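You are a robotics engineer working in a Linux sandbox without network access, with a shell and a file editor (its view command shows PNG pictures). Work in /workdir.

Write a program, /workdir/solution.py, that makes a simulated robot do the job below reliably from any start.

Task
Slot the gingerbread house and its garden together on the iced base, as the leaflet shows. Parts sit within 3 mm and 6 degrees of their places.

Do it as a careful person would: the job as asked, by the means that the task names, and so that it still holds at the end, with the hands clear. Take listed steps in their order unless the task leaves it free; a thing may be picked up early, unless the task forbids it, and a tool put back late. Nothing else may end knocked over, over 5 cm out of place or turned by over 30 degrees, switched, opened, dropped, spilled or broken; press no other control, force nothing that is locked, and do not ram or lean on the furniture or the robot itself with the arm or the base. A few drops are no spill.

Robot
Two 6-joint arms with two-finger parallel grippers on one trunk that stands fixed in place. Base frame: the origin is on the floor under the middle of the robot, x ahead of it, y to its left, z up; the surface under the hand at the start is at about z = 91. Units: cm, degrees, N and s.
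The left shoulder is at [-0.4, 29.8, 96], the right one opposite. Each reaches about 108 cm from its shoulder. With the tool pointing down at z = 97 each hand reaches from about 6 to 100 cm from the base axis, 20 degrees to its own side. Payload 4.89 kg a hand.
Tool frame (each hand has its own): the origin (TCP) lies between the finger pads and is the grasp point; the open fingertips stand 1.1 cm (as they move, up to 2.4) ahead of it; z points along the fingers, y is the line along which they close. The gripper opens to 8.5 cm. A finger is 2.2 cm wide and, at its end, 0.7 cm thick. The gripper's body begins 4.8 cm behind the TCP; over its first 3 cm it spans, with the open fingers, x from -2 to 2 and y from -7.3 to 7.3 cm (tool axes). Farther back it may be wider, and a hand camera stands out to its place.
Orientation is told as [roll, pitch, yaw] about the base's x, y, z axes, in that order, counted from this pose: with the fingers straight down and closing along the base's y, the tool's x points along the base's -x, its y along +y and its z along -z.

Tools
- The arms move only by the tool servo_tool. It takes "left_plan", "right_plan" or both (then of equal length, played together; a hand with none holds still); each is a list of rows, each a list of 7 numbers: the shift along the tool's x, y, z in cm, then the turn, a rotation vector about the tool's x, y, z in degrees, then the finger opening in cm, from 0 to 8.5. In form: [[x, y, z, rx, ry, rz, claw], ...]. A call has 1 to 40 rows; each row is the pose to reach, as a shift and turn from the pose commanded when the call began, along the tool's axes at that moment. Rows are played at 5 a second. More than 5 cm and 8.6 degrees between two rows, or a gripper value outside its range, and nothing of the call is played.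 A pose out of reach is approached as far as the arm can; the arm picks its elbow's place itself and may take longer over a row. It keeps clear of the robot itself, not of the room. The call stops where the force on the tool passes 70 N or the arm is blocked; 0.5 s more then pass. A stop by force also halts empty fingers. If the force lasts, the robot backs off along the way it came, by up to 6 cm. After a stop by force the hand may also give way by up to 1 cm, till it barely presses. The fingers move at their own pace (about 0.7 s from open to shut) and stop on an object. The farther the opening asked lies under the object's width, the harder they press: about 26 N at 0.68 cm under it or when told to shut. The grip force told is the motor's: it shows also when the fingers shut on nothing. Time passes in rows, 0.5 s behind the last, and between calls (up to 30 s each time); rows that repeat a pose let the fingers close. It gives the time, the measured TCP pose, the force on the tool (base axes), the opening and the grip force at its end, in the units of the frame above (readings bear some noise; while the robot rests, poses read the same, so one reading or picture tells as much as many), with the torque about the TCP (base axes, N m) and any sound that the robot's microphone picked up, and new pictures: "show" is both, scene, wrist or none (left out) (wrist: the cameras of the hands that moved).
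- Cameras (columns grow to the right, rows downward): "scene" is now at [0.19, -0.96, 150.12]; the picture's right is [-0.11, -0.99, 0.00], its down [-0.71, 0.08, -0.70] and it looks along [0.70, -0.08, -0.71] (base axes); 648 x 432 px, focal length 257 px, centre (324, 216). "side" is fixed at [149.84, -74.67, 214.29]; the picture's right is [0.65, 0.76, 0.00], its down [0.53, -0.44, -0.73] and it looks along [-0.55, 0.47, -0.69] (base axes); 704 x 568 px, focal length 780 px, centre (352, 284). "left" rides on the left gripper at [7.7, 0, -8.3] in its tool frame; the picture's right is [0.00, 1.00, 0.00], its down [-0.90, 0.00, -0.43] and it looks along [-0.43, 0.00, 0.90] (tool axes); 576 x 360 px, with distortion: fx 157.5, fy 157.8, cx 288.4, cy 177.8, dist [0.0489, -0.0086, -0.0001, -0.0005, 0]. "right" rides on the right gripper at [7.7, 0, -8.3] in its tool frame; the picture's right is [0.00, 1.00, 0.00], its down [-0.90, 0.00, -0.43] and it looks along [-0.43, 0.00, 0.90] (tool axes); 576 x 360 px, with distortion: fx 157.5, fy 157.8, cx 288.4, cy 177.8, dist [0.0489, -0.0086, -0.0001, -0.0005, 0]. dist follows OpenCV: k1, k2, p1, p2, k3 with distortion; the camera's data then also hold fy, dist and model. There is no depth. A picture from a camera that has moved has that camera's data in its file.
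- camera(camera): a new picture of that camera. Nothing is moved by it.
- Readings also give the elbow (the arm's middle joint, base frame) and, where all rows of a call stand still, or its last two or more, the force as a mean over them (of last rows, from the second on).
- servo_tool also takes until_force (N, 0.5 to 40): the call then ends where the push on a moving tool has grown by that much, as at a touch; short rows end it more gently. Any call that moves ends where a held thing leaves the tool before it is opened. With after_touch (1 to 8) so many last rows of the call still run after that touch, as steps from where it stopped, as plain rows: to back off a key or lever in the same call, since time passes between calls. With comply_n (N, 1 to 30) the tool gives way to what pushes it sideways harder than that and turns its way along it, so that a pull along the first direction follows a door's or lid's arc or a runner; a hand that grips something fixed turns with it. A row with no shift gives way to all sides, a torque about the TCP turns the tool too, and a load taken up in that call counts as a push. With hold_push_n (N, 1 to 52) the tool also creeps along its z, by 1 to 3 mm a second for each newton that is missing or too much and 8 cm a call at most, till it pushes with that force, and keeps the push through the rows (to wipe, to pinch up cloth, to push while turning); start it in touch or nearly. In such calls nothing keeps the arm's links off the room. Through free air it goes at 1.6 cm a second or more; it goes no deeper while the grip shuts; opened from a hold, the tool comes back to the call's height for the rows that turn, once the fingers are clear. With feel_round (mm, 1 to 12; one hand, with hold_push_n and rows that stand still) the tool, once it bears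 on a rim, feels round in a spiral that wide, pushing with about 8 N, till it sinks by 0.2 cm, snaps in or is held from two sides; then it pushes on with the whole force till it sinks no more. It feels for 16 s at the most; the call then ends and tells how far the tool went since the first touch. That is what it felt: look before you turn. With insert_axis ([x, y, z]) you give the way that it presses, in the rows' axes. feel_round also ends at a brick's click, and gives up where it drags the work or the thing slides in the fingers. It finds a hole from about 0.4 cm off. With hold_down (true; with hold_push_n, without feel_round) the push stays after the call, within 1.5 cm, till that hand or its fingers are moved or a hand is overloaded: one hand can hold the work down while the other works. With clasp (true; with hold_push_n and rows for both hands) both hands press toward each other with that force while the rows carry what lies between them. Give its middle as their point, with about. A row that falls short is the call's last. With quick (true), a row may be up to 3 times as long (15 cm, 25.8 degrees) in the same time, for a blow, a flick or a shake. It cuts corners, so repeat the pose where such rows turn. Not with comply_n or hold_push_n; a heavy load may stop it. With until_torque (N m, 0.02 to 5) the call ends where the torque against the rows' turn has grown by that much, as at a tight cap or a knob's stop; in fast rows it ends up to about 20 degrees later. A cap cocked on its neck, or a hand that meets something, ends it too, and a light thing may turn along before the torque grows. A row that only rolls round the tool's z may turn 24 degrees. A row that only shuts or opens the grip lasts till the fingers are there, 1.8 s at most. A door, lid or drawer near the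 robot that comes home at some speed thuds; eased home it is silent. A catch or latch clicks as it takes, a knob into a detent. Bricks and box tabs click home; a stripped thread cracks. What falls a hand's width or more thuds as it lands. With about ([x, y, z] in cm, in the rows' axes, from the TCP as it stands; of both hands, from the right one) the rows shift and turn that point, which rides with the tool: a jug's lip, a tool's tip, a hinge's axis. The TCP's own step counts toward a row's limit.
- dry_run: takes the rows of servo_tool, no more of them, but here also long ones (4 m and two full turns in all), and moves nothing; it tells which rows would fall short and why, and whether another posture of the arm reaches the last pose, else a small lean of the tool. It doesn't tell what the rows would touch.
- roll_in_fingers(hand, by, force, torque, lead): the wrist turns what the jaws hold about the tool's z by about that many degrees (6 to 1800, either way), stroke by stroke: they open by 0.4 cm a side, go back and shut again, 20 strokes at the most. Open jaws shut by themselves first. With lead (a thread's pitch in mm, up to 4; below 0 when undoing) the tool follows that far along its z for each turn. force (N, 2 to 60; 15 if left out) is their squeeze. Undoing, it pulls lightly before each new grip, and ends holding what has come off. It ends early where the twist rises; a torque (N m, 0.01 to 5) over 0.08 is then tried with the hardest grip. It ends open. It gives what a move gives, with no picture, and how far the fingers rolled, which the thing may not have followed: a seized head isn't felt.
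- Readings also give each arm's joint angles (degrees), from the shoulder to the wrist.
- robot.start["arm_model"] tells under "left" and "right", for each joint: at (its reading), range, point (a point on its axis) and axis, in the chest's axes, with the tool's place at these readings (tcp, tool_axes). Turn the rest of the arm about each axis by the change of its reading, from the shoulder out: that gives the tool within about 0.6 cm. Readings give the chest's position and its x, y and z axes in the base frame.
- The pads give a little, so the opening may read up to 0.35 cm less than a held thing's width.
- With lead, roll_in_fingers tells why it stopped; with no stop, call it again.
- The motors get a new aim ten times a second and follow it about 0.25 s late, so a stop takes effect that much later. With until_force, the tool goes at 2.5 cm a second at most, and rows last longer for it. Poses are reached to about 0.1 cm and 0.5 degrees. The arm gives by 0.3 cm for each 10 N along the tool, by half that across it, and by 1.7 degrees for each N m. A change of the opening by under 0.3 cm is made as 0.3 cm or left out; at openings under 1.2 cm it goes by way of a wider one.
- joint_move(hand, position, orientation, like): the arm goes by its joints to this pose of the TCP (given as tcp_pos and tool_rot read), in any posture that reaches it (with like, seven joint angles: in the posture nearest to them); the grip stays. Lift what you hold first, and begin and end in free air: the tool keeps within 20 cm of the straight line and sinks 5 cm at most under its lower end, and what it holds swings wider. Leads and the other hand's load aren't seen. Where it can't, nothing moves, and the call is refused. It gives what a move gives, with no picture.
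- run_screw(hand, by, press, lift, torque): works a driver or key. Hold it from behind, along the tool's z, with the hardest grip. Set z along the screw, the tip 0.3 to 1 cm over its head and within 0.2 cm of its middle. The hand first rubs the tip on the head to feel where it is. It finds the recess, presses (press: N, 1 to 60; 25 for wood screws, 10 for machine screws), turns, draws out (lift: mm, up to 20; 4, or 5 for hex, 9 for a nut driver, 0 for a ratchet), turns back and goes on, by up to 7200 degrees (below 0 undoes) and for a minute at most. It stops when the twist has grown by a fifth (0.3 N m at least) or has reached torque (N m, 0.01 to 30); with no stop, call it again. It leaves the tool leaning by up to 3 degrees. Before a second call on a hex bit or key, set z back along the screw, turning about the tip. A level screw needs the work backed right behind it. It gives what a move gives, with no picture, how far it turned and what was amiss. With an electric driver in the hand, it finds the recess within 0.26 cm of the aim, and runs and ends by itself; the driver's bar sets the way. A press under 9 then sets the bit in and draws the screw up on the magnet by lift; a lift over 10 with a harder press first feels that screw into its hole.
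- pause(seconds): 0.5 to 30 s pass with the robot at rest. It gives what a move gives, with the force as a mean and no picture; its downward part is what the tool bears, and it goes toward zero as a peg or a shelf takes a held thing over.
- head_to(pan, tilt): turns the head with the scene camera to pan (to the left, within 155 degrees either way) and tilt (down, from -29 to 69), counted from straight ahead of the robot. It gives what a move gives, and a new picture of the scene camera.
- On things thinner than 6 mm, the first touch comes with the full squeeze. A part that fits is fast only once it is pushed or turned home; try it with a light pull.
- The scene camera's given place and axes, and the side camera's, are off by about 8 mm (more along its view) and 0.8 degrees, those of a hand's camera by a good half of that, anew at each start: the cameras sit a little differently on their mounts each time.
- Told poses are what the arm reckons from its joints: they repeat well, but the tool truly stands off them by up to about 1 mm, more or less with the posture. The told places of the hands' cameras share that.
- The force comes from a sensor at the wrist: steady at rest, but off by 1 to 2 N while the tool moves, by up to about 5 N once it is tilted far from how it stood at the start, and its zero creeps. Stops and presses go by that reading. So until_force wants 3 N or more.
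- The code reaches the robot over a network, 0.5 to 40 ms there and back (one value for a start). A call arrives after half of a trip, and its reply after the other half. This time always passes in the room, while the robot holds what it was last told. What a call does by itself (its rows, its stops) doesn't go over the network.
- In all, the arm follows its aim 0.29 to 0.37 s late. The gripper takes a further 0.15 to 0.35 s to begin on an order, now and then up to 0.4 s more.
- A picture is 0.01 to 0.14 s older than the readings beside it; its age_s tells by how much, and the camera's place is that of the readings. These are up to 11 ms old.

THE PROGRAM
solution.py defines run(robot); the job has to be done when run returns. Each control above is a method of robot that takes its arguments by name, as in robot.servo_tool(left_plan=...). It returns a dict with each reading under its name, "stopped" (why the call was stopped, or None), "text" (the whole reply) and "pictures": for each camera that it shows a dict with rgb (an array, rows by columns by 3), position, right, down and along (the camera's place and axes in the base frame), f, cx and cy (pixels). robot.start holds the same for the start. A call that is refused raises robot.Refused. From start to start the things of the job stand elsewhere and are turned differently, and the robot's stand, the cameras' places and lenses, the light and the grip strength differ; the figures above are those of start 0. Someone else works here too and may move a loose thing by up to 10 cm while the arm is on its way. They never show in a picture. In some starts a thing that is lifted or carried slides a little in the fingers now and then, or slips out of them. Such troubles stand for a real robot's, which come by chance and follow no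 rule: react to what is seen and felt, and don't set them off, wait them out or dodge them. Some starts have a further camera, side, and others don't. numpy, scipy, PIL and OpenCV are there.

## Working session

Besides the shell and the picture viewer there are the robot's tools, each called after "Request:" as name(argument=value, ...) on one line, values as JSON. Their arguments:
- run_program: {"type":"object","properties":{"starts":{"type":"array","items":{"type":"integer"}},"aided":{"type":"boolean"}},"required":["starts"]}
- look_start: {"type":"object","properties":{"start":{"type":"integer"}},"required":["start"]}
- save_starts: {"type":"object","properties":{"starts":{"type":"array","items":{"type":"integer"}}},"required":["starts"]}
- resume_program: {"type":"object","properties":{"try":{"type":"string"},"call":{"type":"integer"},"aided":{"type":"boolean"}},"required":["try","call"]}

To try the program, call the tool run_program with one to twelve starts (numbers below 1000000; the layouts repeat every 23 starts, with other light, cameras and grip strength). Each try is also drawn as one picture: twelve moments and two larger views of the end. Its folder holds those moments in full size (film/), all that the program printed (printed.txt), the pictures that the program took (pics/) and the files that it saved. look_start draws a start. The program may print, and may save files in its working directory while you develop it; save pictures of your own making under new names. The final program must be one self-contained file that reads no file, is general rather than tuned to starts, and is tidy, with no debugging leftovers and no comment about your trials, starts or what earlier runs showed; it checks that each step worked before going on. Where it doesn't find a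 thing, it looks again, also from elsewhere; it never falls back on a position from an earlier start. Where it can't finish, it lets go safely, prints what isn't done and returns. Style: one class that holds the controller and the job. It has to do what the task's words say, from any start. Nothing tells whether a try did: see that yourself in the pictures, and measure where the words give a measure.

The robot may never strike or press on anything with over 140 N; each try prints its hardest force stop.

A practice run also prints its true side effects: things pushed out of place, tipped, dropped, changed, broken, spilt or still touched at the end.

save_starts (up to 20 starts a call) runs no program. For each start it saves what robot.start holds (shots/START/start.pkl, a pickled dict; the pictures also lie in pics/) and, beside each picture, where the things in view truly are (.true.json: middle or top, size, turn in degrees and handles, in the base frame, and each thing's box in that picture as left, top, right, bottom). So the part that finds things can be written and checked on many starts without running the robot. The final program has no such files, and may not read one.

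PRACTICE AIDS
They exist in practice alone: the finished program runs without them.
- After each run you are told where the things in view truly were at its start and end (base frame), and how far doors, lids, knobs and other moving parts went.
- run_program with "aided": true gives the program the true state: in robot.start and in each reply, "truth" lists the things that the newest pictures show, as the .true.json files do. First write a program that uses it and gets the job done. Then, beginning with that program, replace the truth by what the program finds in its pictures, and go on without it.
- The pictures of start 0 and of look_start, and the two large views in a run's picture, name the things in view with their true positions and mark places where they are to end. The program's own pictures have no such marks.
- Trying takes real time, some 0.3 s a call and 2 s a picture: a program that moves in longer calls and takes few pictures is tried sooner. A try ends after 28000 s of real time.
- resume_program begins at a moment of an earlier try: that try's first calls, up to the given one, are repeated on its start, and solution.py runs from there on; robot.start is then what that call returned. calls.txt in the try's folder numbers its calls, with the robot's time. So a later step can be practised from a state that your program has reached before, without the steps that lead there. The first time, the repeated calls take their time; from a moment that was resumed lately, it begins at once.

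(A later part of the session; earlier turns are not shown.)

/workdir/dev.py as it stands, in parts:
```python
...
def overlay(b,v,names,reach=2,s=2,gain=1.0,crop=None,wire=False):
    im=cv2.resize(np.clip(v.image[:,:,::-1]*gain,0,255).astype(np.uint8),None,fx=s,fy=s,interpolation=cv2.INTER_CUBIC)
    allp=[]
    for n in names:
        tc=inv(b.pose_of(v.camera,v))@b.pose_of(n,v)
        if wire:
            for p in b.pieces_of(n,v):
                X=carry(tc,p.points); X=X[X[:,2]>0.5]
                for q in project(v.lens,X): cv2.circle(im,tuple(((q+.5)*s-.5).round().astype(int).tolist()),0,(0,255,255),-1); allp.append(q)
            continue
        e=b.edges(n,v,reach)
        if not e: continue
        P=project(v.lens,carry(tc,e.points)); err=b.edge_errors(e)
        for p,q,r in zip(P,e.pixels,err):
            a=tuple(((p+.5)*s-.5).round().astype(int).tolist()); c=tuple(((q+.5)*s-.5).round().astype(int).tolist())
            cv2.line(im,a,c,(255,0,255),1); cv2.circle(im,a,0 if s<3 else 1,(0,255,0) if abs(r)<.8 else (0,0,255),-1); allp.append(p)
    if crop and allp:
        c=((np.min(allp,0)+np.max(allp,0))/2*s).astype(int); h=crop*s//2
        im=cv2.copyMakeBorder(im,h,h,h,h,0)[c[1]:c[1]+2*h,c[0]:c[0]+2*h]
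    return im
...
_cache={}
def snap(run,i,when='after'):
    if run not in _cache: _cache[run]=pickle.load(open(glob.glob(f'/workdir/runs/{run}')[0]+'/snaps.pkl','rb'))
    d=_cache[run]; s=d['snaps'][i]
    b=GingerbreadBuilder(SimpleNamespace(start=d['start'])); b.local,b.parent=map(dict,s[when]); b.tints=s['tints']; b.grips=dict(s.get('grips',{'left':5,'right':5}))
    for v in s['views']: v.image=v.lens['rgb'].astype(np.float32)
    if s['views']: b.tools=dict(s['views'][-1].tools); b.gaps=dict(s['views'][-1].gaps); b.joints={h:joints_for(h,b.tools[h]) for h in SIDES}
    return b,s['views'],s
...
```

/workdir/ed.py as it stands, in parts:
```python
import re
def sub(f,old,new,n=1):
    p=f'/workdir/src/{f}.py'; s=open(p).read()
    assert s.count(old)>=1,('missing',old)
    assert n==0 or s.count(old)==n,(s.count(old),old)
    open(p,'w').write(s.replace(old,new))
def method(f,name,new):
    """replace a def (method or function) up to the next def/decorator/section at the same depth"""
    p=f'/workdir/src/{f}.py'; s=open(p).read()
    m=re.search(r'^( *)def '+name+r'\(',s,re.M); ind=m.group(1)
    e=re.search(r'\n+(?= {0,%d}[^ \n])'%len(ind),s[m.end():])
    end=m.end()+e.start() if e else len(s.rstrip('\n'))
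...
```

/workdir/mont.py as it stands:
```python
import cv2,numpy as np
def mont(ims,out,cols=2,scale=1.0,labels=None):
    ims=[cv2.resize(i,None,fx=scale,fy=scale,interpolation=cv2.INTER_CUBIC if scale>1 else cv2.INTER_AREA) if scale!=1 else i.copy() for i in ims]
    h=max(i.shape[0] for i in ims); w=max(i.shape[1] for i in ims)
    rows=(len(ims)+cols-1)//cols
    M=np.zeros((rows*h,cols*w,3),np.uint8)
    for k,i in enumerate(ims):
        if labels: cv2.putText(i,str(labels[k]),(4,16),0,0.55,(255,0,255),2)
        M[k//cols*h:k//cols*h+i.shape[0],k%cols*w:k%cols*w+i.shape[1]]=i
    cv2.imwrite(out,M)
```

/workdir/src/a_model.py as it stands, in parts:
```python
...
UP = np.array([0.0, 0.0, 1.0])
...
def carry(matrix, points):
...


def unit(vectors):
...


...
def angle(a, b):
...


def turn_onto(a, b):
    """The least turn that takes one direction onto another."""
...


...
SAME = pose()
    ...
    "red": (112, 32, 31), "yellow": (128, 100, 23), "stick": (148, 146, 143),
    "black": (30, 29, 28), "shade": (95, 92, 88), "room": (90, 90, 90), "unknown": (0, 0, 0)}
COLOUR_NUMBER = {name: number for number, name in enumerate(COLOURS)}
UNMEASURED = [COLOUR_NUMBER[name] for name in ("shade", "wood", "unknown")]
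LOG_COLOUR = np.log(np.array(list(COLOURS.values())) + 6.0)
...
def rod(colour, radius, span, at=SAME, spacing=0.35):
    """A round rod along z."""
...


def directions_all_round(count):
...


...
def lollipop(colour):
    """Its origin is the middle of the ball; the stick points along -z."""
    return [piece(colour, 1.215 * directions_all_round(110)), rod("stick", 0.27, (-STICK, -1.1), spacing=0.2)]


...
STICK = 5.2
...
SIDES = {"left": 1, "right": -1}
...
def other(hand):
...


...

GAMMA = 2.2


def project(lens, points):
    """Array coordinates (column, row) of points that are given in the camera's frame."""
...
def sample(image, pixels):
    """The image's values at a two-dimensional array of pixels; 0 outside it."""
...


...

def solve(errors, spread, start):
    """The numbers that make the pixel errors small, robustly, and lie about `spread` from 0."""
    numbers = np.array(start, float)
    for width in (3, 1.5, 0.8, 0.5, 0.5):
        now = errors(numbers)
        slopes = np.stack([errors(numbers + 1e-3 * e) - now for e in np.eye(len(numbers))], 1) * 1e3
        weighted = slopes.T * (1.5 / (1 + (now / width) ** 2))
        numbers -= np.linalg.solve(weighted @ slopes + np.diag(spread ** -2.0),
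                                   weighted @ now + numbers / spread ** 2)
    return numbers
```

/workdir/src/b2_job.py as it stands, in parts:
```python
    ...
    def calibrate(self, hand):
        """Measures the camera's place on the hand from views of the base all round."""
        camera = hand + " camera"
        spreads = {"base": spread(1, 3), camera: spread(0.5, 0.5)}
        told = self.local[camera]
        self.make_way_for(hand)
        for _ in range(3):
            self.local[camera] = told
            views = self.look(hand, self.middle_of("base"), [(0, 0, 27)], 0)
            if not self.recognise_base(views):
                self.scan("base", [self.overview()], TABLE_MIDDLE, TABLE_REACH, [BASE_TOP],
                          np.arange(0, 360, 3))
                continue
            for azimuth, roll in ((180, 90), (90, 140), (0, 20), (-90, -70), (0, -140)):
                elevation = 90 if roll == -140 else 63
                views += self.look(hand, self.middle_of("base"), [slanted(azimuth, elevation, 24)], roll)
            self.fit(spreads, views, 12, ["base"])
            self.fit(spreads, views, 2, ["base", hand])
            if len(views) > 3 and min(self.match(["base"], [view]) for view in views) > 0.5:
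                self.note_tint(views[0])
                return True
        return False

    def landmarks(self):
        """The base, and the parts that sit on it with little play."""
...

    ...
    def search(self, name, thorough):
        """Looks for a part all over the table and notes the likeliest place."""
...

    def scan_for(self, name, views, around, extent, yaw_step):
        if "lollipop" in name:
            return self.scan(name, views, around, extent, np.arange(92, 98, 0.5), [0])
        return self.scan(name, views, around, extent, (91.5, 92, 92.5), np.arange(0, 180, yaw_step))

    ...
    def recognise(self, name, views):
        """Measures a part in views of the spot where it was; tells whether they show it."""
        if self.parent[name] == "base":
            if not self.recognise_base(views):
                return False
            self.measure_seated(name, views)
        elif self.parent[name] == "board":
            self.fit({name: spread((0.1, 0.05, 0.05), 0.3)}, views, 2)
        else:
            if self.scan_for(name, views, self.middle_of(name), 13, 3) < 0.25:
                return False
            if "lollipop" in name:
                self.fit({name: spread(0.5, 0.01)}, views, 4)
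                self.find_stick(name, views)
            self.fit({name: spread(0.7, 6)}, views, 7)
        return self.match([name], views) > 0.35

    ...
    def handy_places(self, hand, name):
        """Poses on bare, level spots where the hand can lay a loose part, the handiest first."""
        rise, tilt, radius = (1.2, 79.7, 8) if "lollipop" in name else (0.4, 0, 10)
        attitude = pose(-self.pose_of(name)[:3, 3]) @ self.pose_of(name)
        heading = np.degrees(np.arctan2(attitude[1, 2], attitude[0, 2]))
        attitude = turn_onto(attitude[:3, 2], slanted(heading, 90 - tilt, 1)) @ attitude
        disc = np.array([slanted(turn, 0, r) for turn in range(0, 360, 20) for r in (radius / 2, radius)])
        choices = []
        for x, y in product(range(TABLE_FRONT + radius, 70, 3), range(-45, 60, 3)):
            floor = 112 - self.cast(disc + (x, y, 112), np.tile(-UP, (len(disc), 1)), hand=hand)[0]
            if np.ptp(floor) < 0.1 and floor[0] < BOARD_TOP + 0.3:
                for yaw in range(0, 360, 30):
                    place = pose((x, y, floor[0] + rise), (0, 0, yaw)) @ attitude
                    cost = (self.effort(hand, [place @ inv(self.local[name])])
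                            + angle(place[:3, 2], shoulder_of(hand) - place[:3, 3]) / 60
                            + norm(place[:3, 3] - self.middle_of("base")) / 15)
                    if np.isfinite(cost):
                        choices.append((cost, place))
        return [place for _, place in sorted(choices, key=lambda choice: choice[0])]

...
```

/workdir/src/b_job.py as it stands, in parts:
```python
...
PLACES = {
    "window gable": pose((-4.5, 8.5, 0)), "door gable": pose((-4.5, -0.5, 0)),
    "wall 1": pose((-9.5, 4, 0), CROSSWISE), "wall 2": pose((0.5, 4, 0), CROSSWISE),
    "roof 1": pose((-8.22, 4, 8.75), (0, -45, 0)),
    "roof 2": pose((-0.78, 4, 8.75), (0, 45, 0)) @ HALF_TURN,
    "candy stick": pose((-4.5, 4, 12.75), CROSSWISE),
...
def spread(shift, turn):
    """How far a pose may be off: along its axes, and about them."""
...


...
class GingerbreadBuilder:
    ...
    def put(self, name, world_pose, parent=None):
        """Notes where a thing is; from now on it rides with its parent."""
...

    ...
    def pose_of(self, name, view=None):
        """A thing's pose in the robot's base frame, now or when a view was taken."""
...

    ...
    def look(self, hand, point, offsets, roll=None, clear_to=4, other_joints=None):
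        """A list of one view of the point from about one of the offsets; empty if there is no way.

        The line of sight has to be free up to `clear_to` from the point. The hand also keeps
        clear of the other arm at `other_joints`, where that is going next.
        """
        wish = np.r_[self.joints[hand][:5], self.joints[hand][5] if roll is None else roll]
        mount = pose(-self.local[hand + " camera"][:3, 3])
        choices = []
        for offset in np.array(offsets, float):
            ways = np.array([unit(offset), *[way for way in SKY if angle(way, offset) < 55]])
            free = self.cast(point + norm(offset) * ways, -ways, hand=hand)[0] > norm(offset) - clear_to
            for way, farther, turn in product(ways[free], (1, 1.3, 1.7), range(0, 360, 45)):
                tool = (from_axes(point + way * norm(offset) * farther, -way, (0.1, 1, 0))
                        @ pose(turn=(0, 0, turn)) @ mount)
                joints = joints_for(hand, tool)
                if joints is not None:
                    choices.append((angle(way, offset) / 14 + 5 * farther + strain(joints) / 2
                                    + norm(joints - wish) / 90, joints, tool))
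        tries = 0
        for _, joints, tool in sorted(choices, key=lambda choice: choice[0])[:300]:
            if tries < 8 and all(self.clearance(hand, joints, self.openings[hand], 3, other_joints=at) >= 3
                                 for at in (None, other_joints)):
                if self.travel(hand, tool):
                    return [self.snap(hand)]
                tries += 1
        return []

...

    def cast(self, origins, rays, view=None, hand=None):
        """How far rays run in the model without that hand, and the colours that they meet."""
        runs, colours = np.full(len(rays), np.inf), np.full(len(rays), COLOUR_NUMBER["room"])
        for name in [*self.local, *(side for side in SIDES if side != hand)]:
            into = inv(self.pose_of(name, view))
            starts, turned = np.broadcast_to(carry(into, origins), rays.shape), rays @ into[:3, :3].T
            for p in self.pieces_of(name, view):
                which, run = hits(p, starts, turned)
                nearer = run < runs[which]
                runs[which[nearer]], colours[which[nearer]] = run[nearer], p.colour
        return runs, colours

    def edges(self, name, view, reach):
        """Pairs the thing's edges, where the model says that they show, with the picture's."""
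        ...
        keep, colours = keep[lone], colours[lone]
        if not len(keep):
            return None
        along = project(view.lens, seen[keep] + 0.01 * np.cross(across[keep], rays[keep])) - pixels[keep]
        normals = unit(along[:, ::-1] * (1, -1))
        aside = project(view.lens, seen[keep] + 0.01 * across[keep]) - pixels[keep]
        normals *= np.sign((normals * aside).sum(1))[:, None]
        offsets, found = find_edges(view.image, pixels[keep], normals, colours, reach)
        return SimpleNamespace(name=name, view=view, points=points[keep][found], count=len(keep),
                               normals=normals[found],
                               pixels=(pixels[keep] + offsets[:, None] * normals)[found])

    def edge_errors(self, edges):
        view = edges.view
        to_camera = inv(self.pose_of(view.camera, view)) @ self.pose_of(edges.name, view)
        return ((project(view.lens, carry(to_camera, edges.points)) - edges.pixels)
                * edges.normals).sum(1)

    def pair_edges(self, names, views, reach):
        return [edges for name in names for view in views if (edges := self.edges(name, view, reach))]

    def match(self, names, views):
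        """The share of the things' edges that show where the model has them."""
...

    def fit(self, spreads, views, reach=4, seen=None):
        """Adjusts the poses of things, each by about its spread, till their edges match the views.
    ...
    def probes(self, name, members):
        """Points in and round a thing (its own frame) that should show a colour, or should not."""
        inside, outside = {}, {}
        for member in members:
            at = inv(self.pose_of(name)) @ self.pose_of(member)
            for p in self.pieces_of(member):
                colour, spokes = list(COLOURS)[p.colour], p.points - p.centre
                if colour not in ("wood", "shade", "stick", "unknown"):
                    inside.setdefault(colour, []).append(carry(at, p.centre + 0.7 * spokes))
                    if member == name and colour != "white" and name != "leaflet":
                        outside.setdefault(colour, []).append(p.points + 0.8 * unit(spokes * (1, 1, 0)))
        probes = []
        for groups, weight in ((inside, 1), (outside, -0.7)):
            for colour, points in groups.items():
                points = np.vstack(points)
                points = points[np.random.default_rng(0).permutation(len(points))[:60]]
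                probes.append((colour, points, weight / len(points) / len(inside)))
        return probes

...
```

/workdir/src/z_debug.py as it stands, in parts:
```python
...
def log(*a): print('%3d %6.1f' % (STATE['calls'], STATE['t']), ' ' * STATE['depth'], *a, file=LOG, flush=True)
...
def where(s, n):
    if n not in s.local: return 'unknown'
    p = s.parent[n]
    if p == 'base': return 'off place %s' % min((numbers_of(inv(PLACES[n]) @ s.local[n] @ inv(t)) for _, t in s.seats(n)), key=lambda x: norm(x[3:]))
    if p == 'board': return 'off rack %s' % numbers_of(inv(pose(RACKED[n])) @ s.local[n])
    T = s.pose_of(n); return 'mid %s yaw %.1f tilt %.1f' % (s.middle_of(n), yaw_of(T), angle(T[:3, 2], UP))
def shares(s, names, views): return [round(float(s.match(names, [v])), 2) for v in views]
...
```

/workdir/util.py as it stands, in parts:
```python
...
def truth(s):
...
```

```bash
cd /workdir
cp -r src src_024
python3 - <<'E'
from ed import *
sub('a_model','''"black": (30, 29, 28), "shade"''','''"black": (30, 29, 28), "paper": (135, 133, 130), "shade"''')
sub('a_model','''for name in ("shade", "wood", "unknown")]''','''for name in ("paper", "shade", "wood", "unknown")]''')
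sub('a_model','''rod("stick", 0.27,''','''rod("paper", 0.27,''')
sub('a_model','''def solve(errors''','''def stick_patterns():
    """Orthogonal profiles across a stick: two for what lies behind it, two for its shading."""
    fine = np.linspace(-0.27, 0.27, 28)
    blur = np.exp(-0.5 * ((ACROSS_STICK[:, None] - fine) / 0.11) ** 2)
    return np.linalg.qr(np.c_[ACROSS_STICK ** 0, ACROSS_STICK, blur.sum(1), blur @ fine], "complete")[0]


def stick_likeness(profiles):
    """How much colour profiles look like that of a stick, be it light or dark (0 to 1)."""
    power = ((np.swapaxes(profiles, -1, -2) @ stick_patterns()) ** 2).sum(-2)
    stick = power[..., 2:4].sum(-1)
    return stick / (stick + 0.5 * power[..., 1] + 4 * power[..., 4:].sum(-1) + 0.02)


def solve(errors''')
sub('a_model','''GAMMA = 2.2
''','''GAMMA = 2.2
ACROSS_STICK = np.linspace(-0.7, 0.7, 15)
''')
sub('b_job','''not in ("wood", "shade", "stick", "unknown"):''','''not in ("wood", "shade", "stick", "paper", "unknown"):''')
sub('b_job','''    def cast(self, origins, rays, view=None, hand=None):
        """How far rays run in the model without that hand, and the colours that they meet."""
        runs, colours = np.full(len(rays), np.inf), np.full(len(rays), COLOUR_NUMBER["room"])
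        for name in [*self.local, *(side for side in SIDES if side != hand)]:
''','''    def cast(self, origins, rays, view=None, without=None):
        """How far rays run in the model, without one thing, and the colours that they meet."""
        runs, colours = np.full(len(rays), np.inf), np.full(len(rays), COLOUR_NUMBER["room"])
        for name in (name for name in [*self.local, *SIDES] if name != without):
''')
sub('b_job','hand=hand)[0] > norm','without=hand)[0] > norm')
sub('b2_job','hand=hand)[0]','without=hand)[0]')
sub('b_job','''        return SimpleNamespace(name=name, view=view, points=points[keep][found], count=len(keep),
                               normals=normals[found],
''','''        outward = np.where(colours[:, 0] == pieces[0].colour, 1, -1) * ("lollipop" in name)
        return SimpleNamespace(name=name, view=view, points=points[keep][found], count=len(keep),
                               normals=normals[found], outward=outward[found],
''')
method('b_job','edge_errors','''
    def edge_errors(self, edges):
        """How far the edges lie off, in pixels. A ball may look a little larger or smaller."""
        view = edges.view
        to_camera = inv(self.pose_of(view.camera, view)) @ self.pose_of(edges.name, view)
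        errors = ((project(view.lens, carry(to_camera, edges.points)) - edges.pixels)
                  * edges.normals).sum(1)
        swelling = np.clip(errors, -1.5, 1.5) @ edges.outward / (len(errors) + 4)
        return errors - swelling * edges.outward
''')
method('b_job','find_stick','''
    def stick_scores(self, name, view, ways):
        """How well the view shows a lollipop's stick, were it to point along each of the ways."""
        camera = self.pose_of(view.camera, view)
        to_camera = inv(camera) @ self.pose_of(name, view)
        seen = carry(to_camera, -ways[:, None] * np.linspace(1.5, STICK - 0.2, 15)[:, None])
        aside = unit(np.cross(seen, to_camera[:3, 3]))
        pixels = project(view.lens, seen[..., None, :] + ACROSS_STICK[:, None] * aside[..., None, :])
        profiles = np.log(sample(view.image, pixels.reshape(len(ways), -1, 2)) + 6)
        likeness = stick_likeness(profiles.reshape(len(ways), 5, 3, -1, 3).mean(2))
        middles = seen[:, 1::3].reshape(-1, 3)
        runs, colours = self.cast(camera[:3, 3], unit(middles) @ camera[:3, :3].T, view, name)
        shows = ((runs > norm(middles, axis=1) - 0.2) & (colours != COLOUR_NUMBER["hole"])
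                 & (norm(np.cross(unit(middles), to_camera[:3, 3]), axis=1) > 1.4))
        return (likeness * shows.reshape(-1, 5)).mean(1)

    def find_stick(self, name, views, doubt):
        """Turns a lollipop about its ball, by about so much, to where the views show its stick.

        Gives how well they show it: 1 for each view that shows all of it plainly.
        """
        ways = np.vstack([UP, directions_all_round(5000)])
        ways = ways[ways[:, 2] >= np.cos(np.radians(min(4 * doubt, 180)))]
        nudges = np.array(list(product(range(-5, 6), range(-5, 6), [0])))
        for spacing in (0.012, 0.003, 0):
            scores = sum(self.stick_scores(name, view, ways) for view in views)
            best = np.argmax(scores - 0.1 * np.log1p((np.degrees(np.arccos(ways[:, 2])) / doubt) ** 2))
            turn = turn_onto(UP, ways[best])
            ways = unit(carry(turn, UP + spacing * nudges))
        self.local[name] = self.local[name] @ turn
        return scores[best]
''')
E
cat > t16.py <<'E'
from dev import *
import dev,os
ims=[];lab=[]
for run in sys.argv[1:]:
    snap(run,0); d=dev._cache[run]; st=int(run.split('start')[1])
    TR={t['name'].split()[0]:t for t in truth(st%23) if 'lolli' in t['name']}
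    for i,s in enumerate(d['snaps']):
        if s['what']=='recognise' and 'lollipop' in s['args'][-1]:
            b,V,S=snap(run,i); n=S['args'][-1]
            if 'mast' not in b.local: b.put('mast',SAME)
            old=b.pose_of(n); t=time.time()
            b.fit({n:spread(.5,.01)},V,4)
            sc=b.find_stick(n,V,180); T=b.pose_of(n); tr=TR[n.split()[0]]
            m=carry(T,(0,0,-2))
            print(run,i,n[:3],b.parent[n],'score %.2f'%sc,[round(float(b.stick_scores(n,v,UP[None])[0]),2) for v in V],'ball %.2f'%b.match([n],V),'tilt %.1f'%angle(T[:3,2],UP),'chg %.1f'%angle(T[:3,2],old[:3,2]),'tipz %.2f'%carry(T,(0,0,-STICK))[2],('| truth tilt %d err %s'%(tr['tilt'],m-tr['centre'])) if norm(m-tr['centre'])<2.5 else '','%.0fs'%(time.time()-t))
E
python3 t16.py 024_start8 024_start20 024_start3 024_start14 017_start12 019_start8 019_start20 019_start14 019_start3 017_start3
```

```text
024_start8 14 red None score 1.38 [0.88, 0.4, 0.09] ball 0.94 tilt 1.0 chg 3.2 tipz 90.99 | truth tilt 0 err [ 0.09 -0.02 -0.01] 1s
024_start8 16 red None score 1.78 [0.67, 0.71, 0.4] ball 0.89 tilt 1.6 chg 12.9 tipz 90.99 | truth tilt 0 err [ 0.08  0.08 -0.01] 1s
024_start8 19 yel None score 2.01 [0.66, 0.57, 0.77] ball 0.44 tilt 79.4 chg 1.8 tipz 92.60 | truth tilt 80 err [-0.06 -0.03  0.18] 1s
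024_start8 100 red None score 1.45 [0.74, 0.0, 0.71] ball 0.96 tilt 2.0 chg 11.2 tipz 90.98 | truth tilt 0 err [ 0.11  0.09 -0.02] 1s
024_start8 130 red None score 1.41 [0.72, 0.0, 0.69] ball 0.95 tilt 2.0 chg 28.9 tipz 90.97 | truth tilt 0 err [ 0.05  0.26 -0.04] 1s
024_start8 138 red None score 1.62 [0.7, 0.26, 0.66] ball 0.90 tilt 1.9 chg 32.5 tipz 90.97 | truth tilt 0 err [-0.    0.36 -0.03] 1s
024_start8 148 red base score 1.10 [0.34, 0.42, 0.35] ball 0.04 tilt 155.9 chg 156.1 tipz 103.37  1s
024_start8 150 red base score 1.26 [0.69, 0.1, 0.47] ball 0.04 tilt 66.3 chg 65.8 tipz 95.80  1s
024_start8 152 red base score 1.38 [0.61, 0.52, 0.25] ball 0.07 tilt 55.0 chg 53.9 tipz 95.57  1s
024_start8 155 red None score 1.56 [0.47, 0.55, 0.54] ball 0.83 tilt 75.0 chg 8.3 tipz 94.51  1s
024_start8 161 red base score 0.83 [0.31, 0.28, 0.24] ball 0.71 tilt 110.7 chg 110.1 tipz 100.46  1s
024_start8 163 yel None score 2.38 [0.68, 0.86, 0.84] ball 0.39 tilt 79.6 chg 1.0 tipz 92.55 | truth tilt 80 err [-0.03 -0.06  0.12] 1s
024_start8 165 yel None score 2.39 [0.67, 0.88, 0.84] ball 0.33 tilt 80.5 chg 1.1 tipz 92.61 | truth tilt 80 err [-0.02 -0.03  0.14] 1s
024_start8 167 yel None score 2.39 [0.68, 0.86, 0.85] ball 0.37 tilt 79.8 chg 0.5 tipz 92.56 | truth tilt 80 err [-0.05 -0.04  0.12] 1s
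024_start8 169 yel None score 2.38 [0.68, 0.86, 0.84] ball 0.38 tilt 79.6 chg 0.7 tipz 92.60 | truth tilt 80 err [-0.04 -0.04  0.18] 1s
024_start8 171 yel None score 2.41 [0.7, 0.86, 0.84] ball 0.39 tilt 79.1 chg 1.4 tipz 92.54 | truth tilt 80 err [-0.07 -0.02  0.15] 1s
024_start8 173 yel None score 2.07 [0.69, 0.57, 0.8] ball 0.46 tilt 81.5 chg 2.1 tipz 91.55  1s
024_start20 14 red None score 1.54 [0.71, 0.44, 0.4] ball 0.91 tilt 2.3 chg 2.9 tipz 90.90 | truth tilt 0 err [ 0.07  0.15 -0.1 ] 1s
024_start20 16 red None score 1.54 [0.58, 0.75, 0.21] ball 0.91 tilt 0.7 chg 33.8 tipz 90.91 | truth tilt 0 err [ 0.04  0.07 -0.09] 1s
024_start20 19 yel None score 2.09 [0.84, 0.65, 0.59] ball 0.73 tilt 101.6 chg 1.2 tipz 93.08 | truth tilt 101 err [-0.01  0.01 -0.06] 1s
024_start20 21 yel None score 2.27 [0.79, 0.61, 0.87] ball 0.76 tilt 100.7 chg 0.2 tipz 93.06 | truth tilt 101 err [-0.02  0.02 -0.03] 1s
024_start20 102 red None score 1.42 [0.68, 0.0, 0.74] ball 0.98 tilt 1.0 chg 29.1 tipz 90.90 | truth tilt 0 err [ 0.1   0.11 -0.1 ] 1s
024_start20 108 red None score 1.71 [0.36, 0.81, 0.53] ball 0.95 tilt 88.4 chg 6.4 tipz 91.94  1s
024_start20 110 red None score 1.62 [0.44, 0.47, 0.71] ball 0.96 tilt 78.0 chg 5.5 tipz 91.09  1s
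024_start20 140 red None score 1.35 [0.32, 0.44, 0.59] ball 0.95 tilt 75.8 chg 9.1 tipz 90.88  1s
024_start20 170 red None score 1.37 [0.39, 0.43, 0.55] ball 0.93 tilt 88.2 chg 7.0 tipz 91.98  1s
024_start20 176 red None score 1.88 [0.64, 0.7, 0.53] ball 0.94 tilt 85.0 chg 3.6 tipz 91.69  1s
024_start20 184 red base score 0.90 [0.42, 0.19, 0.29] ball 0.92 tilt 101.1 chg 104.2 tipz 98.85  1s
024_start3 14 red None score 2.08 [0.79, 0.67, 0.62] ball 0.90 tilt 83.8 chg 1.6 tipz 92.84 | truth tilt 80 err [ 0.1  -0.04  0.19] 1s
024_start3 17 yel None score 1.94 [0.72, 0.69, 0.54] ball 0.66 tilt 82.0 chg 2.0 tipz 92.71 | truth tilt 80 err [0.08 0.01 0.16] 1s
024_start3 19 yel None score 2.07 [0.77, 0.64, 0.66] ball 0.84 tilt 83.3 chg 2.4 tipz 92.77 | truth tilt 80 err [0.06 0.04 0.15] 1s
024_start3 104 red None score 2.46 [0.85, 0.91, 0.7] ball 0.88 tilt 84.4 chg 2.4 tipz 92.89 | truth tilt 80 err [ 0.08 -0.04  0.2 ] 1s
024_start3 110 red base score 1.06 [0.6, 0.13, 0.33] ball 0.94 tilt 167.4 chg 165.4 tipz 103.94  1s
024_start3 112 yel None score 2.23 [0.71, 0.78, 0.74] ball 0.73 tilt 81.8 chg 0.8 tipz 92.63 | truth tilt 80 err [0.06 0.04 0.09] 1s
024_start3 118 yel base score 1.10 [0.4, 0.43, 0.28] ball 0.85 tilt 110.6 chg 104.5 tipz 100.49  1s
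024_start3 158 red base score 1.27 [0.38, 0.04, 0.5, 0.16, 0.2] ball 0.90 tilt 93.8 chg 90.9 tipz 99.15  1s
024_start3 160 yel base score 1.60 [0.36, 0.24, 0.12, 0.34, 0.54] ball 0.90 tilt 158.6 chg 155.5 tipz 103.47  1s
024_start3 174 red base score 1.17 [0.61, 0.08, 0.48] ball 0.95 tilt 158.2 chg 158.7 tipz 103.64  1s
024_start14 15 red None score 1.05 [0.34, 0.3, 0.42] ball 0.00 tilt 154.9 chg 154.9 tipz 96.71  1s
024_start14 18 red None score 1.14 [0.62, 0.52, 0.0] ball 0.83 tilt 31.9 chg 64.2 tipz 91.04 | truth tilt 32 err [ 0.08  0.02 -0.04] 1s
024_start14 21 yel None score 1.92 [0.62, 0.74, 0.56] ball 0.84 tilt 84.3 chg 3.2 tipz 92.77 | truth tilt 80 err [0.06 0.01 0.08] 1s
024_start14 23 yel None score 2.06 [0.7, 0.74, 0.62] ball 0.91 tilt 81.9 chg 1.2 tipz 92.56 | truth tilt 80 err [0.06 0.05 0.01] 1s
024_start14 104 red None score 1.15 [0.52, 0.6, 0.03] ball 0.90 tilt 32.3 chg 0.5 tipz 91.04 | truth tilt 32 err [ 0.1   0.01 -0.05] 1s
024_start14 112 red base score 0.85 [0.25, 0.16, 0.44] ball 0.93 tilt 102.6 chg 101.0 tipz 99.65  1s
024_start14 114 yel None score 2.11 [0.73, 0.77, 0.61] ball 0.87 tilt 83.1 chg 2.7 tipz 92.68 | truth tilt 80 err [0.09 0.04 0.06] 1s
024_start14 120 yel base score 1.27 [0.33, 0.38, 0.57] ball 0.64 tilt 165.7 chg 164.3 tipz 103.64  1s
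024_start14 158 red base score 1.35 [0.37, 0.0, 0.42, 0.4, 0.16] ball 0.95 tilt 79.2 chg 79.8 tipz 97.53  1s
024_start14 160 yel base score 1.35 [0.45, 0.0, 0.41, 0.19, 0.3] ball 0.91 tilt 79.1 chg 79.3 tipz 97.51  1s
017_start12 14 red None score 1.88 [0.64, 0.51, 0.73] ball 0.91 tilt 82.6 chg 1.9 tipz 92.68 | truth tilt 80 err [-0.01  0.    0.1 ] 1s
017_start12 17 yel None score 2.06 [0.78, 0.7, 0.58] ball 0.71 tilt 81.2 chg 0.6 tipz 92.52 | truth tilt 80 err [0.05 0.05 0.01] 1s
017_start12 98 red None score 1.99 [0.6, 0.5, 0.88] ball 0.85 tilt 80.2 chg 1.3 tipz 92.51 | truth tilt 80 err [ 0.   -0.01  0.05] 1s
017_start12 104 red base score 1.01 [0.36, 0.15, 0.49] ball 0.96 tilt 101.1 chg 104.3 tipz 99.56  1s
017_start12 106 yel None score 2.41 [0.85, 0.74, 0.82] ball 0.70 tilt 80.8 chg 2.0 tipz 92.49 | truth tilt 80 err [ 0.06  0.05 -0.  ] 1s
017_start12 108 yel None score 1.94 [0.66, 0.75, 0.52] ball 0.78 tilt 84.9 chg 3.7 tipz 91.70  1s
017_start12 114 yel base score 0.95 [0.42, 0.23, 0.3] ball 0.87 tilt 101.7 chg 101.7 tipz 99.65  1s
019_start8 14 red None score 1.33 [0.9, 0.35, 0.09] ball 0.86 tilt 1.6 chg 1.9 tipz 90.99 | truth tilt 0 err [ 0.13  0.05 -0.01] 1s
019_start8 16 red None score 1.58 [0.66, 0.69, 0.22] ball 0.86 tilt 0.6 chg 16.2 tipz 90.97 | truth tilt 0 err [ 0.12  0.01 -0.03] 1s
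019_start8 19 yel None score 1.98 [0.63, 0.58, 0.76] ball 0.35 tilt 80.8 chg 2.6 tipz 92.66 | truth tilt 80 err [-0.08  0.02  0.17] 1s
019_start20 14 red None score 1.43 [0.73, 0.35, 0.35] ball 0.95 tilt 2.2 chg 2.3 tipz 90.90 | truth tilt 0 err [ 0.06  0.15 -0.11] 1s
019_start20 16 red None score 1.55 [0.49, 0.75, 0.3] ball 0.91 tilt 0.7 chg 117.3 tipz 90.90 | truth tilt 0 err [ 0.05  0.09 -0.1 ] 1s
019_start20 19 yel None score 2.18 [0.86, 0.7, 0.61] ball 0.68 tilt 100.9 chg 0.8 tipz 93.04 | truth tilt 101 err [-0.01  0.03 -0.06] 1s
019_start14 15 red None score 1.66 [0.48, 0.59, 0.59] ball 0.06 tilt 91.6 chg 91.6 tipz 92.15  1s
019_start14 18 red None score 1.18 [0.62, 0.56, 0.0] ball 0.86 tilt 32.6 chg 71.0 tipz 91.08 | truth tilt 32 err [ 0.09  0.03 -0.03] 1s
019_start14 21 yel None score 1.94 [0.6, 0.78, 0.57] ball 0.84 tilt 83.8 chg 3.0 tipz 92.79 | truth tilt 80 err [0.08 0.02 0.13] 1s
019_start14 23 yel None score 2.07 [0.71, 0.75, 0.61] ball 0.88 tilt 82.2 chg 1.6 tipz 92.61 | truth tilt 80 err [0.08 0.08 0.05] 1s
019_start3 14 red None score 2.22 [0.79, 0.85, 0.59] ball 0.93 tilt 83.9 chg 1.6 tipz 92.83 | truth tilt 80 err [ 0.07 -0.04  0.18] 1s
019_start3 16 red None score 2.29 [0.88, 0.72, 0.69] ball 0.95 tilt 83.4 chg 2.8 tipz 92.83 | truth tilt 80 err [ 0.09 -0.04  0.2 ] 1s
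019_start3 19 yel None score 1.98 [0.74, 0.7, 0.53] ball 0.59 tilt 82.0 chg 1.7 tipz 92.70 | truth tilt 80 err [0.08 0.   0.14] 1s
019_start3 21 yel None score 2.09 [0.78, 0.64, 0.67] ball 0.82 tilt 83.1 chg 2.5 tipz 92.74 | truth tilt 80 err [0.07 0.03 0.12] 1s
017_start3 14 red None score 2.21 [0.76, 0.84, 0.62] ball 0.94 tilt 84.0 chg 2.6 tipz 92.85 | truth tilt 80 err [ 0.08 -0.05  0.19] 1s
017_start3 16 red None score 2.31 [0.88, 0.71, 0.72] ball 0.96 tilt 84.5 chg 3.1 tipz 92.93 | truth tilt 80 err [ 0.1  -0.07  0.23] 1s
017_start3 19 yel None score 1.95 [0.72, 0.69, 0.54] ball 0.58 tilt 81.4 chg 1.4 tipz 92.64 | truth tilt 80 err [0.06 0.01 0.12] 1s
017_start3 21 yel None score 2.07 [0.76, 0.63, 0.68] ball 0.86 tilt 82.7 chg 2.1 tipz 92.73 | truth tilt 80 err [0.07 0.03 0.13] 1s
```

```bash
cd /workdir; cat > t17.py <<'E'
from dev import *
import dev,os
E=[]
for run,ids in (('024_start8',[161]),('024_start20',[184]),('024_start3',[110,118,158,160,174]),('024_start14',[112,120,158,160]),('017_start12',[104,114])):
    for i in ids:
        b,V,S=snap(run,i); n=S['args'][-1]
        if 'mast' not in b.local: b.put('mast',SAME)
        b.fit({n:spread(.5,.01)},V,4)
        sc=b.find_stick(n,V,8); T=inv(PLACES[n])@b.local[n]
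        e=carry(T,(0,0,-4.6))[:2]; E.append(e)
        print(run,i,n[:3],'score %.2f'%sc,'ball',T[:3,3],'hole err',e)
print(np.sqrt((np.array(E)**2).mean()))
E
python3 t17.py
```

```text
024_start8 161 red score 0.67 ball [-0.01 -0.06  0.06] hole err [-0.33 -0.07]
024_start20 184 red score 0.51 ball [-0.4  -0.13 -0.01] hole err [-0.35 -0.08]
024_start3 110 red score 0.84 ball [ 0.44  0.15 -0.02] hole err [-0.08  0.39]
024_start3 118 yel score 0.70 ball [0.36 0.14 0.01] hole err [0.39 0.49]
024_start3 158 red score 0.45 ball [ 0.44  0.28 -0.03] hole err [0.11 0.36]
024_start3 160 yel score 0.96 ball [0.37 0.16 0.02] hole err [0.34 0.18]
024_start3 174 red score 0.48 ball [ 0.41  0.27 -0.03] hole err [0.41 0.06]
024_start14 112 red score 0.77 ball [ 0.03  0.02 -0.03] hole err [0.01 0.4 ]
024_start14 120 yel score 0.75 ball [-0.01  0.05 -0.01] hole err [-0.04  0.38]
024_start14 158 red score 0.60 ball [ 0.07  0.01 -0.  ] hole err [ 2.39 -0.15]
024_start14 160 yel score 0.86 ball [ 0.01  0.04 -0.04] hole err [-0.41 -0.28]
017_start12 104 red score 0.50 ball [-0.22  0.29 -0.  ] hole err [0.21 0.37]
017_start12 114 yel score 0.52 ball [0.01 0.06 0.01] hole err [-0.01  0.01]
0.5441308950118094
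```

```bash
cd /workdir; cat > t18.py <<'E'
from dev import *
import dev,os
ims=[];lab=[]
for run,ids in (('024_start8',[161]),('024_start3',[110,118]),('024_start14',[112,120]),('017_start12',[104])):
    for i in ids:
        b,V,S=snap(run,i); n=S['args'][-1]
        ball=b.pose_of(n)[:3,3]; hole=carry(b.pose_of('base')@PLACES[n],(0,0,-4.6)); w=unit(ball-hole)
        for v in V:
            tc=inv(b.pose_of(v.camera,v)); seen=carry(tc,ball-w*np.linspace(0,5.2,150)[:,None])
            aside=unit(np.cross(seen,carry(tc,ball)-carry(tc,hole)))
            px=project(v.lens,seen[:,None]+np.linspace(-1.5,1.5,87)[:,None]*aside[:,None])
            im=cv2.remap(v.image,px[...,0].astype('f4'),px[...,1].astype('f4'),cv2.INTER_CUBIC)
            m=np.median(im[70:110],axis=(0,1)); im=np.clip(128+(im/m-1)*400,0,255).astype('u1')[:,:,::-1]
            im=cv2.resize(im,None,fx=2,fy=2)
            for u in (-.27,.27): x=int((u+1.5)/3*86*2+1); im[::12,x]=(0,0,255)
            ims.append(im); lab.append(f'{run[-2:]} {i}')
mont(ims,'pics/a.png',9,1,lab)
E
python3 t18.py
```

```text
(no output)
```

View /workdir/pics/a.png

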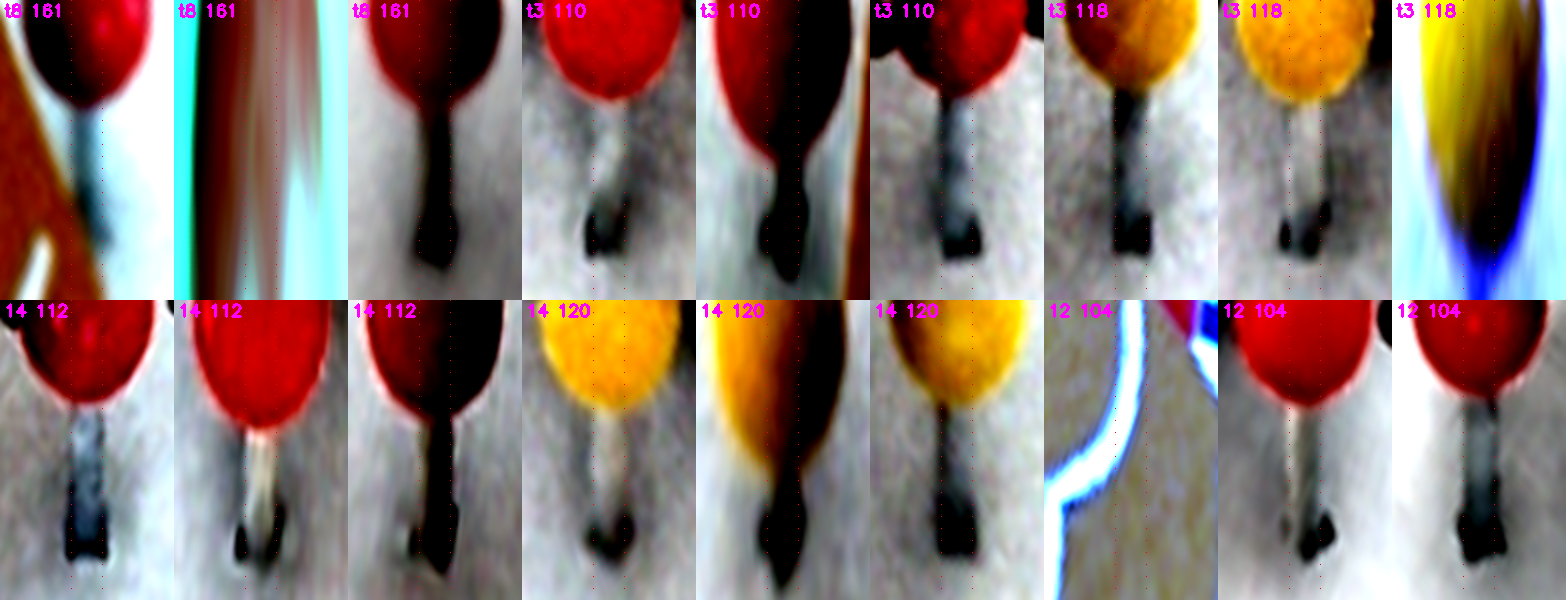

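```bash
cd /workdir; cat > t19.py <<'E'
from dev import *
import dev,os,re
ims=[];lab=[]
for run in ('024_start8','024_start20','024_start3','024_start14','017_start12'):
    L=[l for l in open(f'runs/{run}/log.txt') if 'lollipop' in l]; groups=[]
    for l in L:
        if ' pick ' in l: groups.append([[],False])
        m=re.search(r'measure_held#(\d+)',l)
        if m: groups[-1][0].append(int(m.group(1)))
        if ' place ' in l and 'True' in l: groups[-1][1]=True
    for ids,ok in groups:
        if not ids or (run,ids[0]) in (('024_start20',104),): continue
        b,V,S=snap(run,ids[-1]); hand,n=S['args']; ref=carry(b.local[n],(0,0,-STICK))
        b,V,S=snap(run,ids[0],'before'); cur=b.local[n]; out=[]
        for i in ids[:3]:
            b,V,S=snap(run,i); b.put('mast',SAME); b.local[n]=cur
            b.fit({n:spread((.15,.05,.15),.01),'base':spread(.1,.2),other(hand)+' camera':spread(.08,.15)},V,4,[n,*b.landmarks()])
            sc=b.find_stick(n,V,30 if len(V)>2 else 3); cur=b.local[n]
            d=b.tools[hand][:3,:3]@(carry(cur,(0,0,-STICK))-ref)
            out.append('%s %s'%(np.array([b.stick_scores(n,v,UP[None])[0] for v in V]).round(1),d))
            if len(V)>2:
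              for v in V:
                tc=inv(b.pose_of(v.camera,v))@b.pose_of(n,v); seen=carry(tc,-UP*np.linspace(0,6,150)[:,None])
                aside=unit(np.cross(seen,tc[:3,2])); px=project(v.lens,seen[:,None]+np.linspace(-1.5,1.5,75)[:,None]*aside[:,None])
                im=cv2.remap(v.image,px[...,0].astype('f4'),px[...,1].astype('f4'),cv2.INTER_CUBIC)
                m=np.median(im[70:130]); im=cv2.resize(np.clip(128+(im/m-1)*250,0,255).astype('u1')[:,:,::-1],None,fx=2,fy=2)
                for u in (-.27,.27): x=int((u+1.5)/3*74*2+1); im[:260:6,x]=(0,0,255)
                ims.append(im); lab.append(f'{run[-2:]} {i} {ok}')
        print(run,ids[0],ok,' | '.join(out))
mont(ims,'pics/a.png',12,1,lab)
E
python3 t19.py
```

```text
024_start8 102 False [0.6 0.6 0.2] [-0.12  1.24  0.31] | [0.6 0. ] [-0.13  1.28  0.33] | [0.6 0. ] [-0.14  1.25  0.29]
024_start8 132 False [0.6 0.4 0.6] [-0.48  2.43  0.65] | [0.3 0.4] [-0.51  2.5   0.65] | [0.3 0.5] [-0.51  2.52  0.7 ]
024_start8 140 True [0.5 0.4 0.6] [-0.62  2.44  0.89] | [0.6 0.3 0.6] [-0.63  2.44  0.88] | [0.4 0.5] [-0.56  2.5   0.99]
024_start8 157 True [0.6 0.5 0.1] [ 2.71 -3.51  2.23] | [0.3 0. ] [ 2.69 -3.5   2.5 ]
024_start20 112 False [0.7 0.5 0.1] [-0.89 -0.94 -0.4 ] | [0.5 0.1] [-0.97 -0.84 -0.32] | [0.6 0.1] [-0.81 -0.94 -0.26]
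024_start20 142 False [0.7 0.7 0. ] [-0.34 -0.13  0.12] | [0.6 0. ] [-0.37 -0.1   0.09] | [0.7 0. ] [-0.23 -0.05  0.11]
024_start20 172 False [0.2 0.4 0.4] [ 2.21 -2.12  1.33] | [0.4 0.7 0. ] [3.38 1.53 8.56]
024_start20 178 True [0.7 0.2 0.2] [-1.29 -1.56  0.41] | [0.1 0.2] [-1.24 -1.57  0.48] | [0.2 0.2] [-1.29 -1.5   0.41]
024_start3 106 True [0.4 0.2 0.3] [ 0.1   0.03 -0.01] | [0.4 0.3] [0.09 0.03 0.02]
024_start3 114 True [0.5 0.2 0.2] [ 0.78 -1.58  0.45] | [0.  0.2] [ 0.75 -1.58  0.44]
024_start14 106 True [0.7 0.3 0. ] [-1.04  1.27  0.49] | [0.2 0. ] [-1.1   1.23  0.59] | [0.3 0. ] [-1.07  1.24  0.54]
024_start14 116 True [0.4 0.2 0.4] [-3.82 -3.69  5.8 ] | [0.  0.3] [-4.29 -3.02  6.06]
017_start12 100 True [0.3 0.5 0.7] [ 0.04  0.   -0.02] | [0.5 0.8] [ 0.02 -0.    0.01]
017_start12 110 True [0.4 0.6 0.7] [-1.45 -0.11  0.18] | [0.4 0.7] [-1.43 -0.08  0.19]
```

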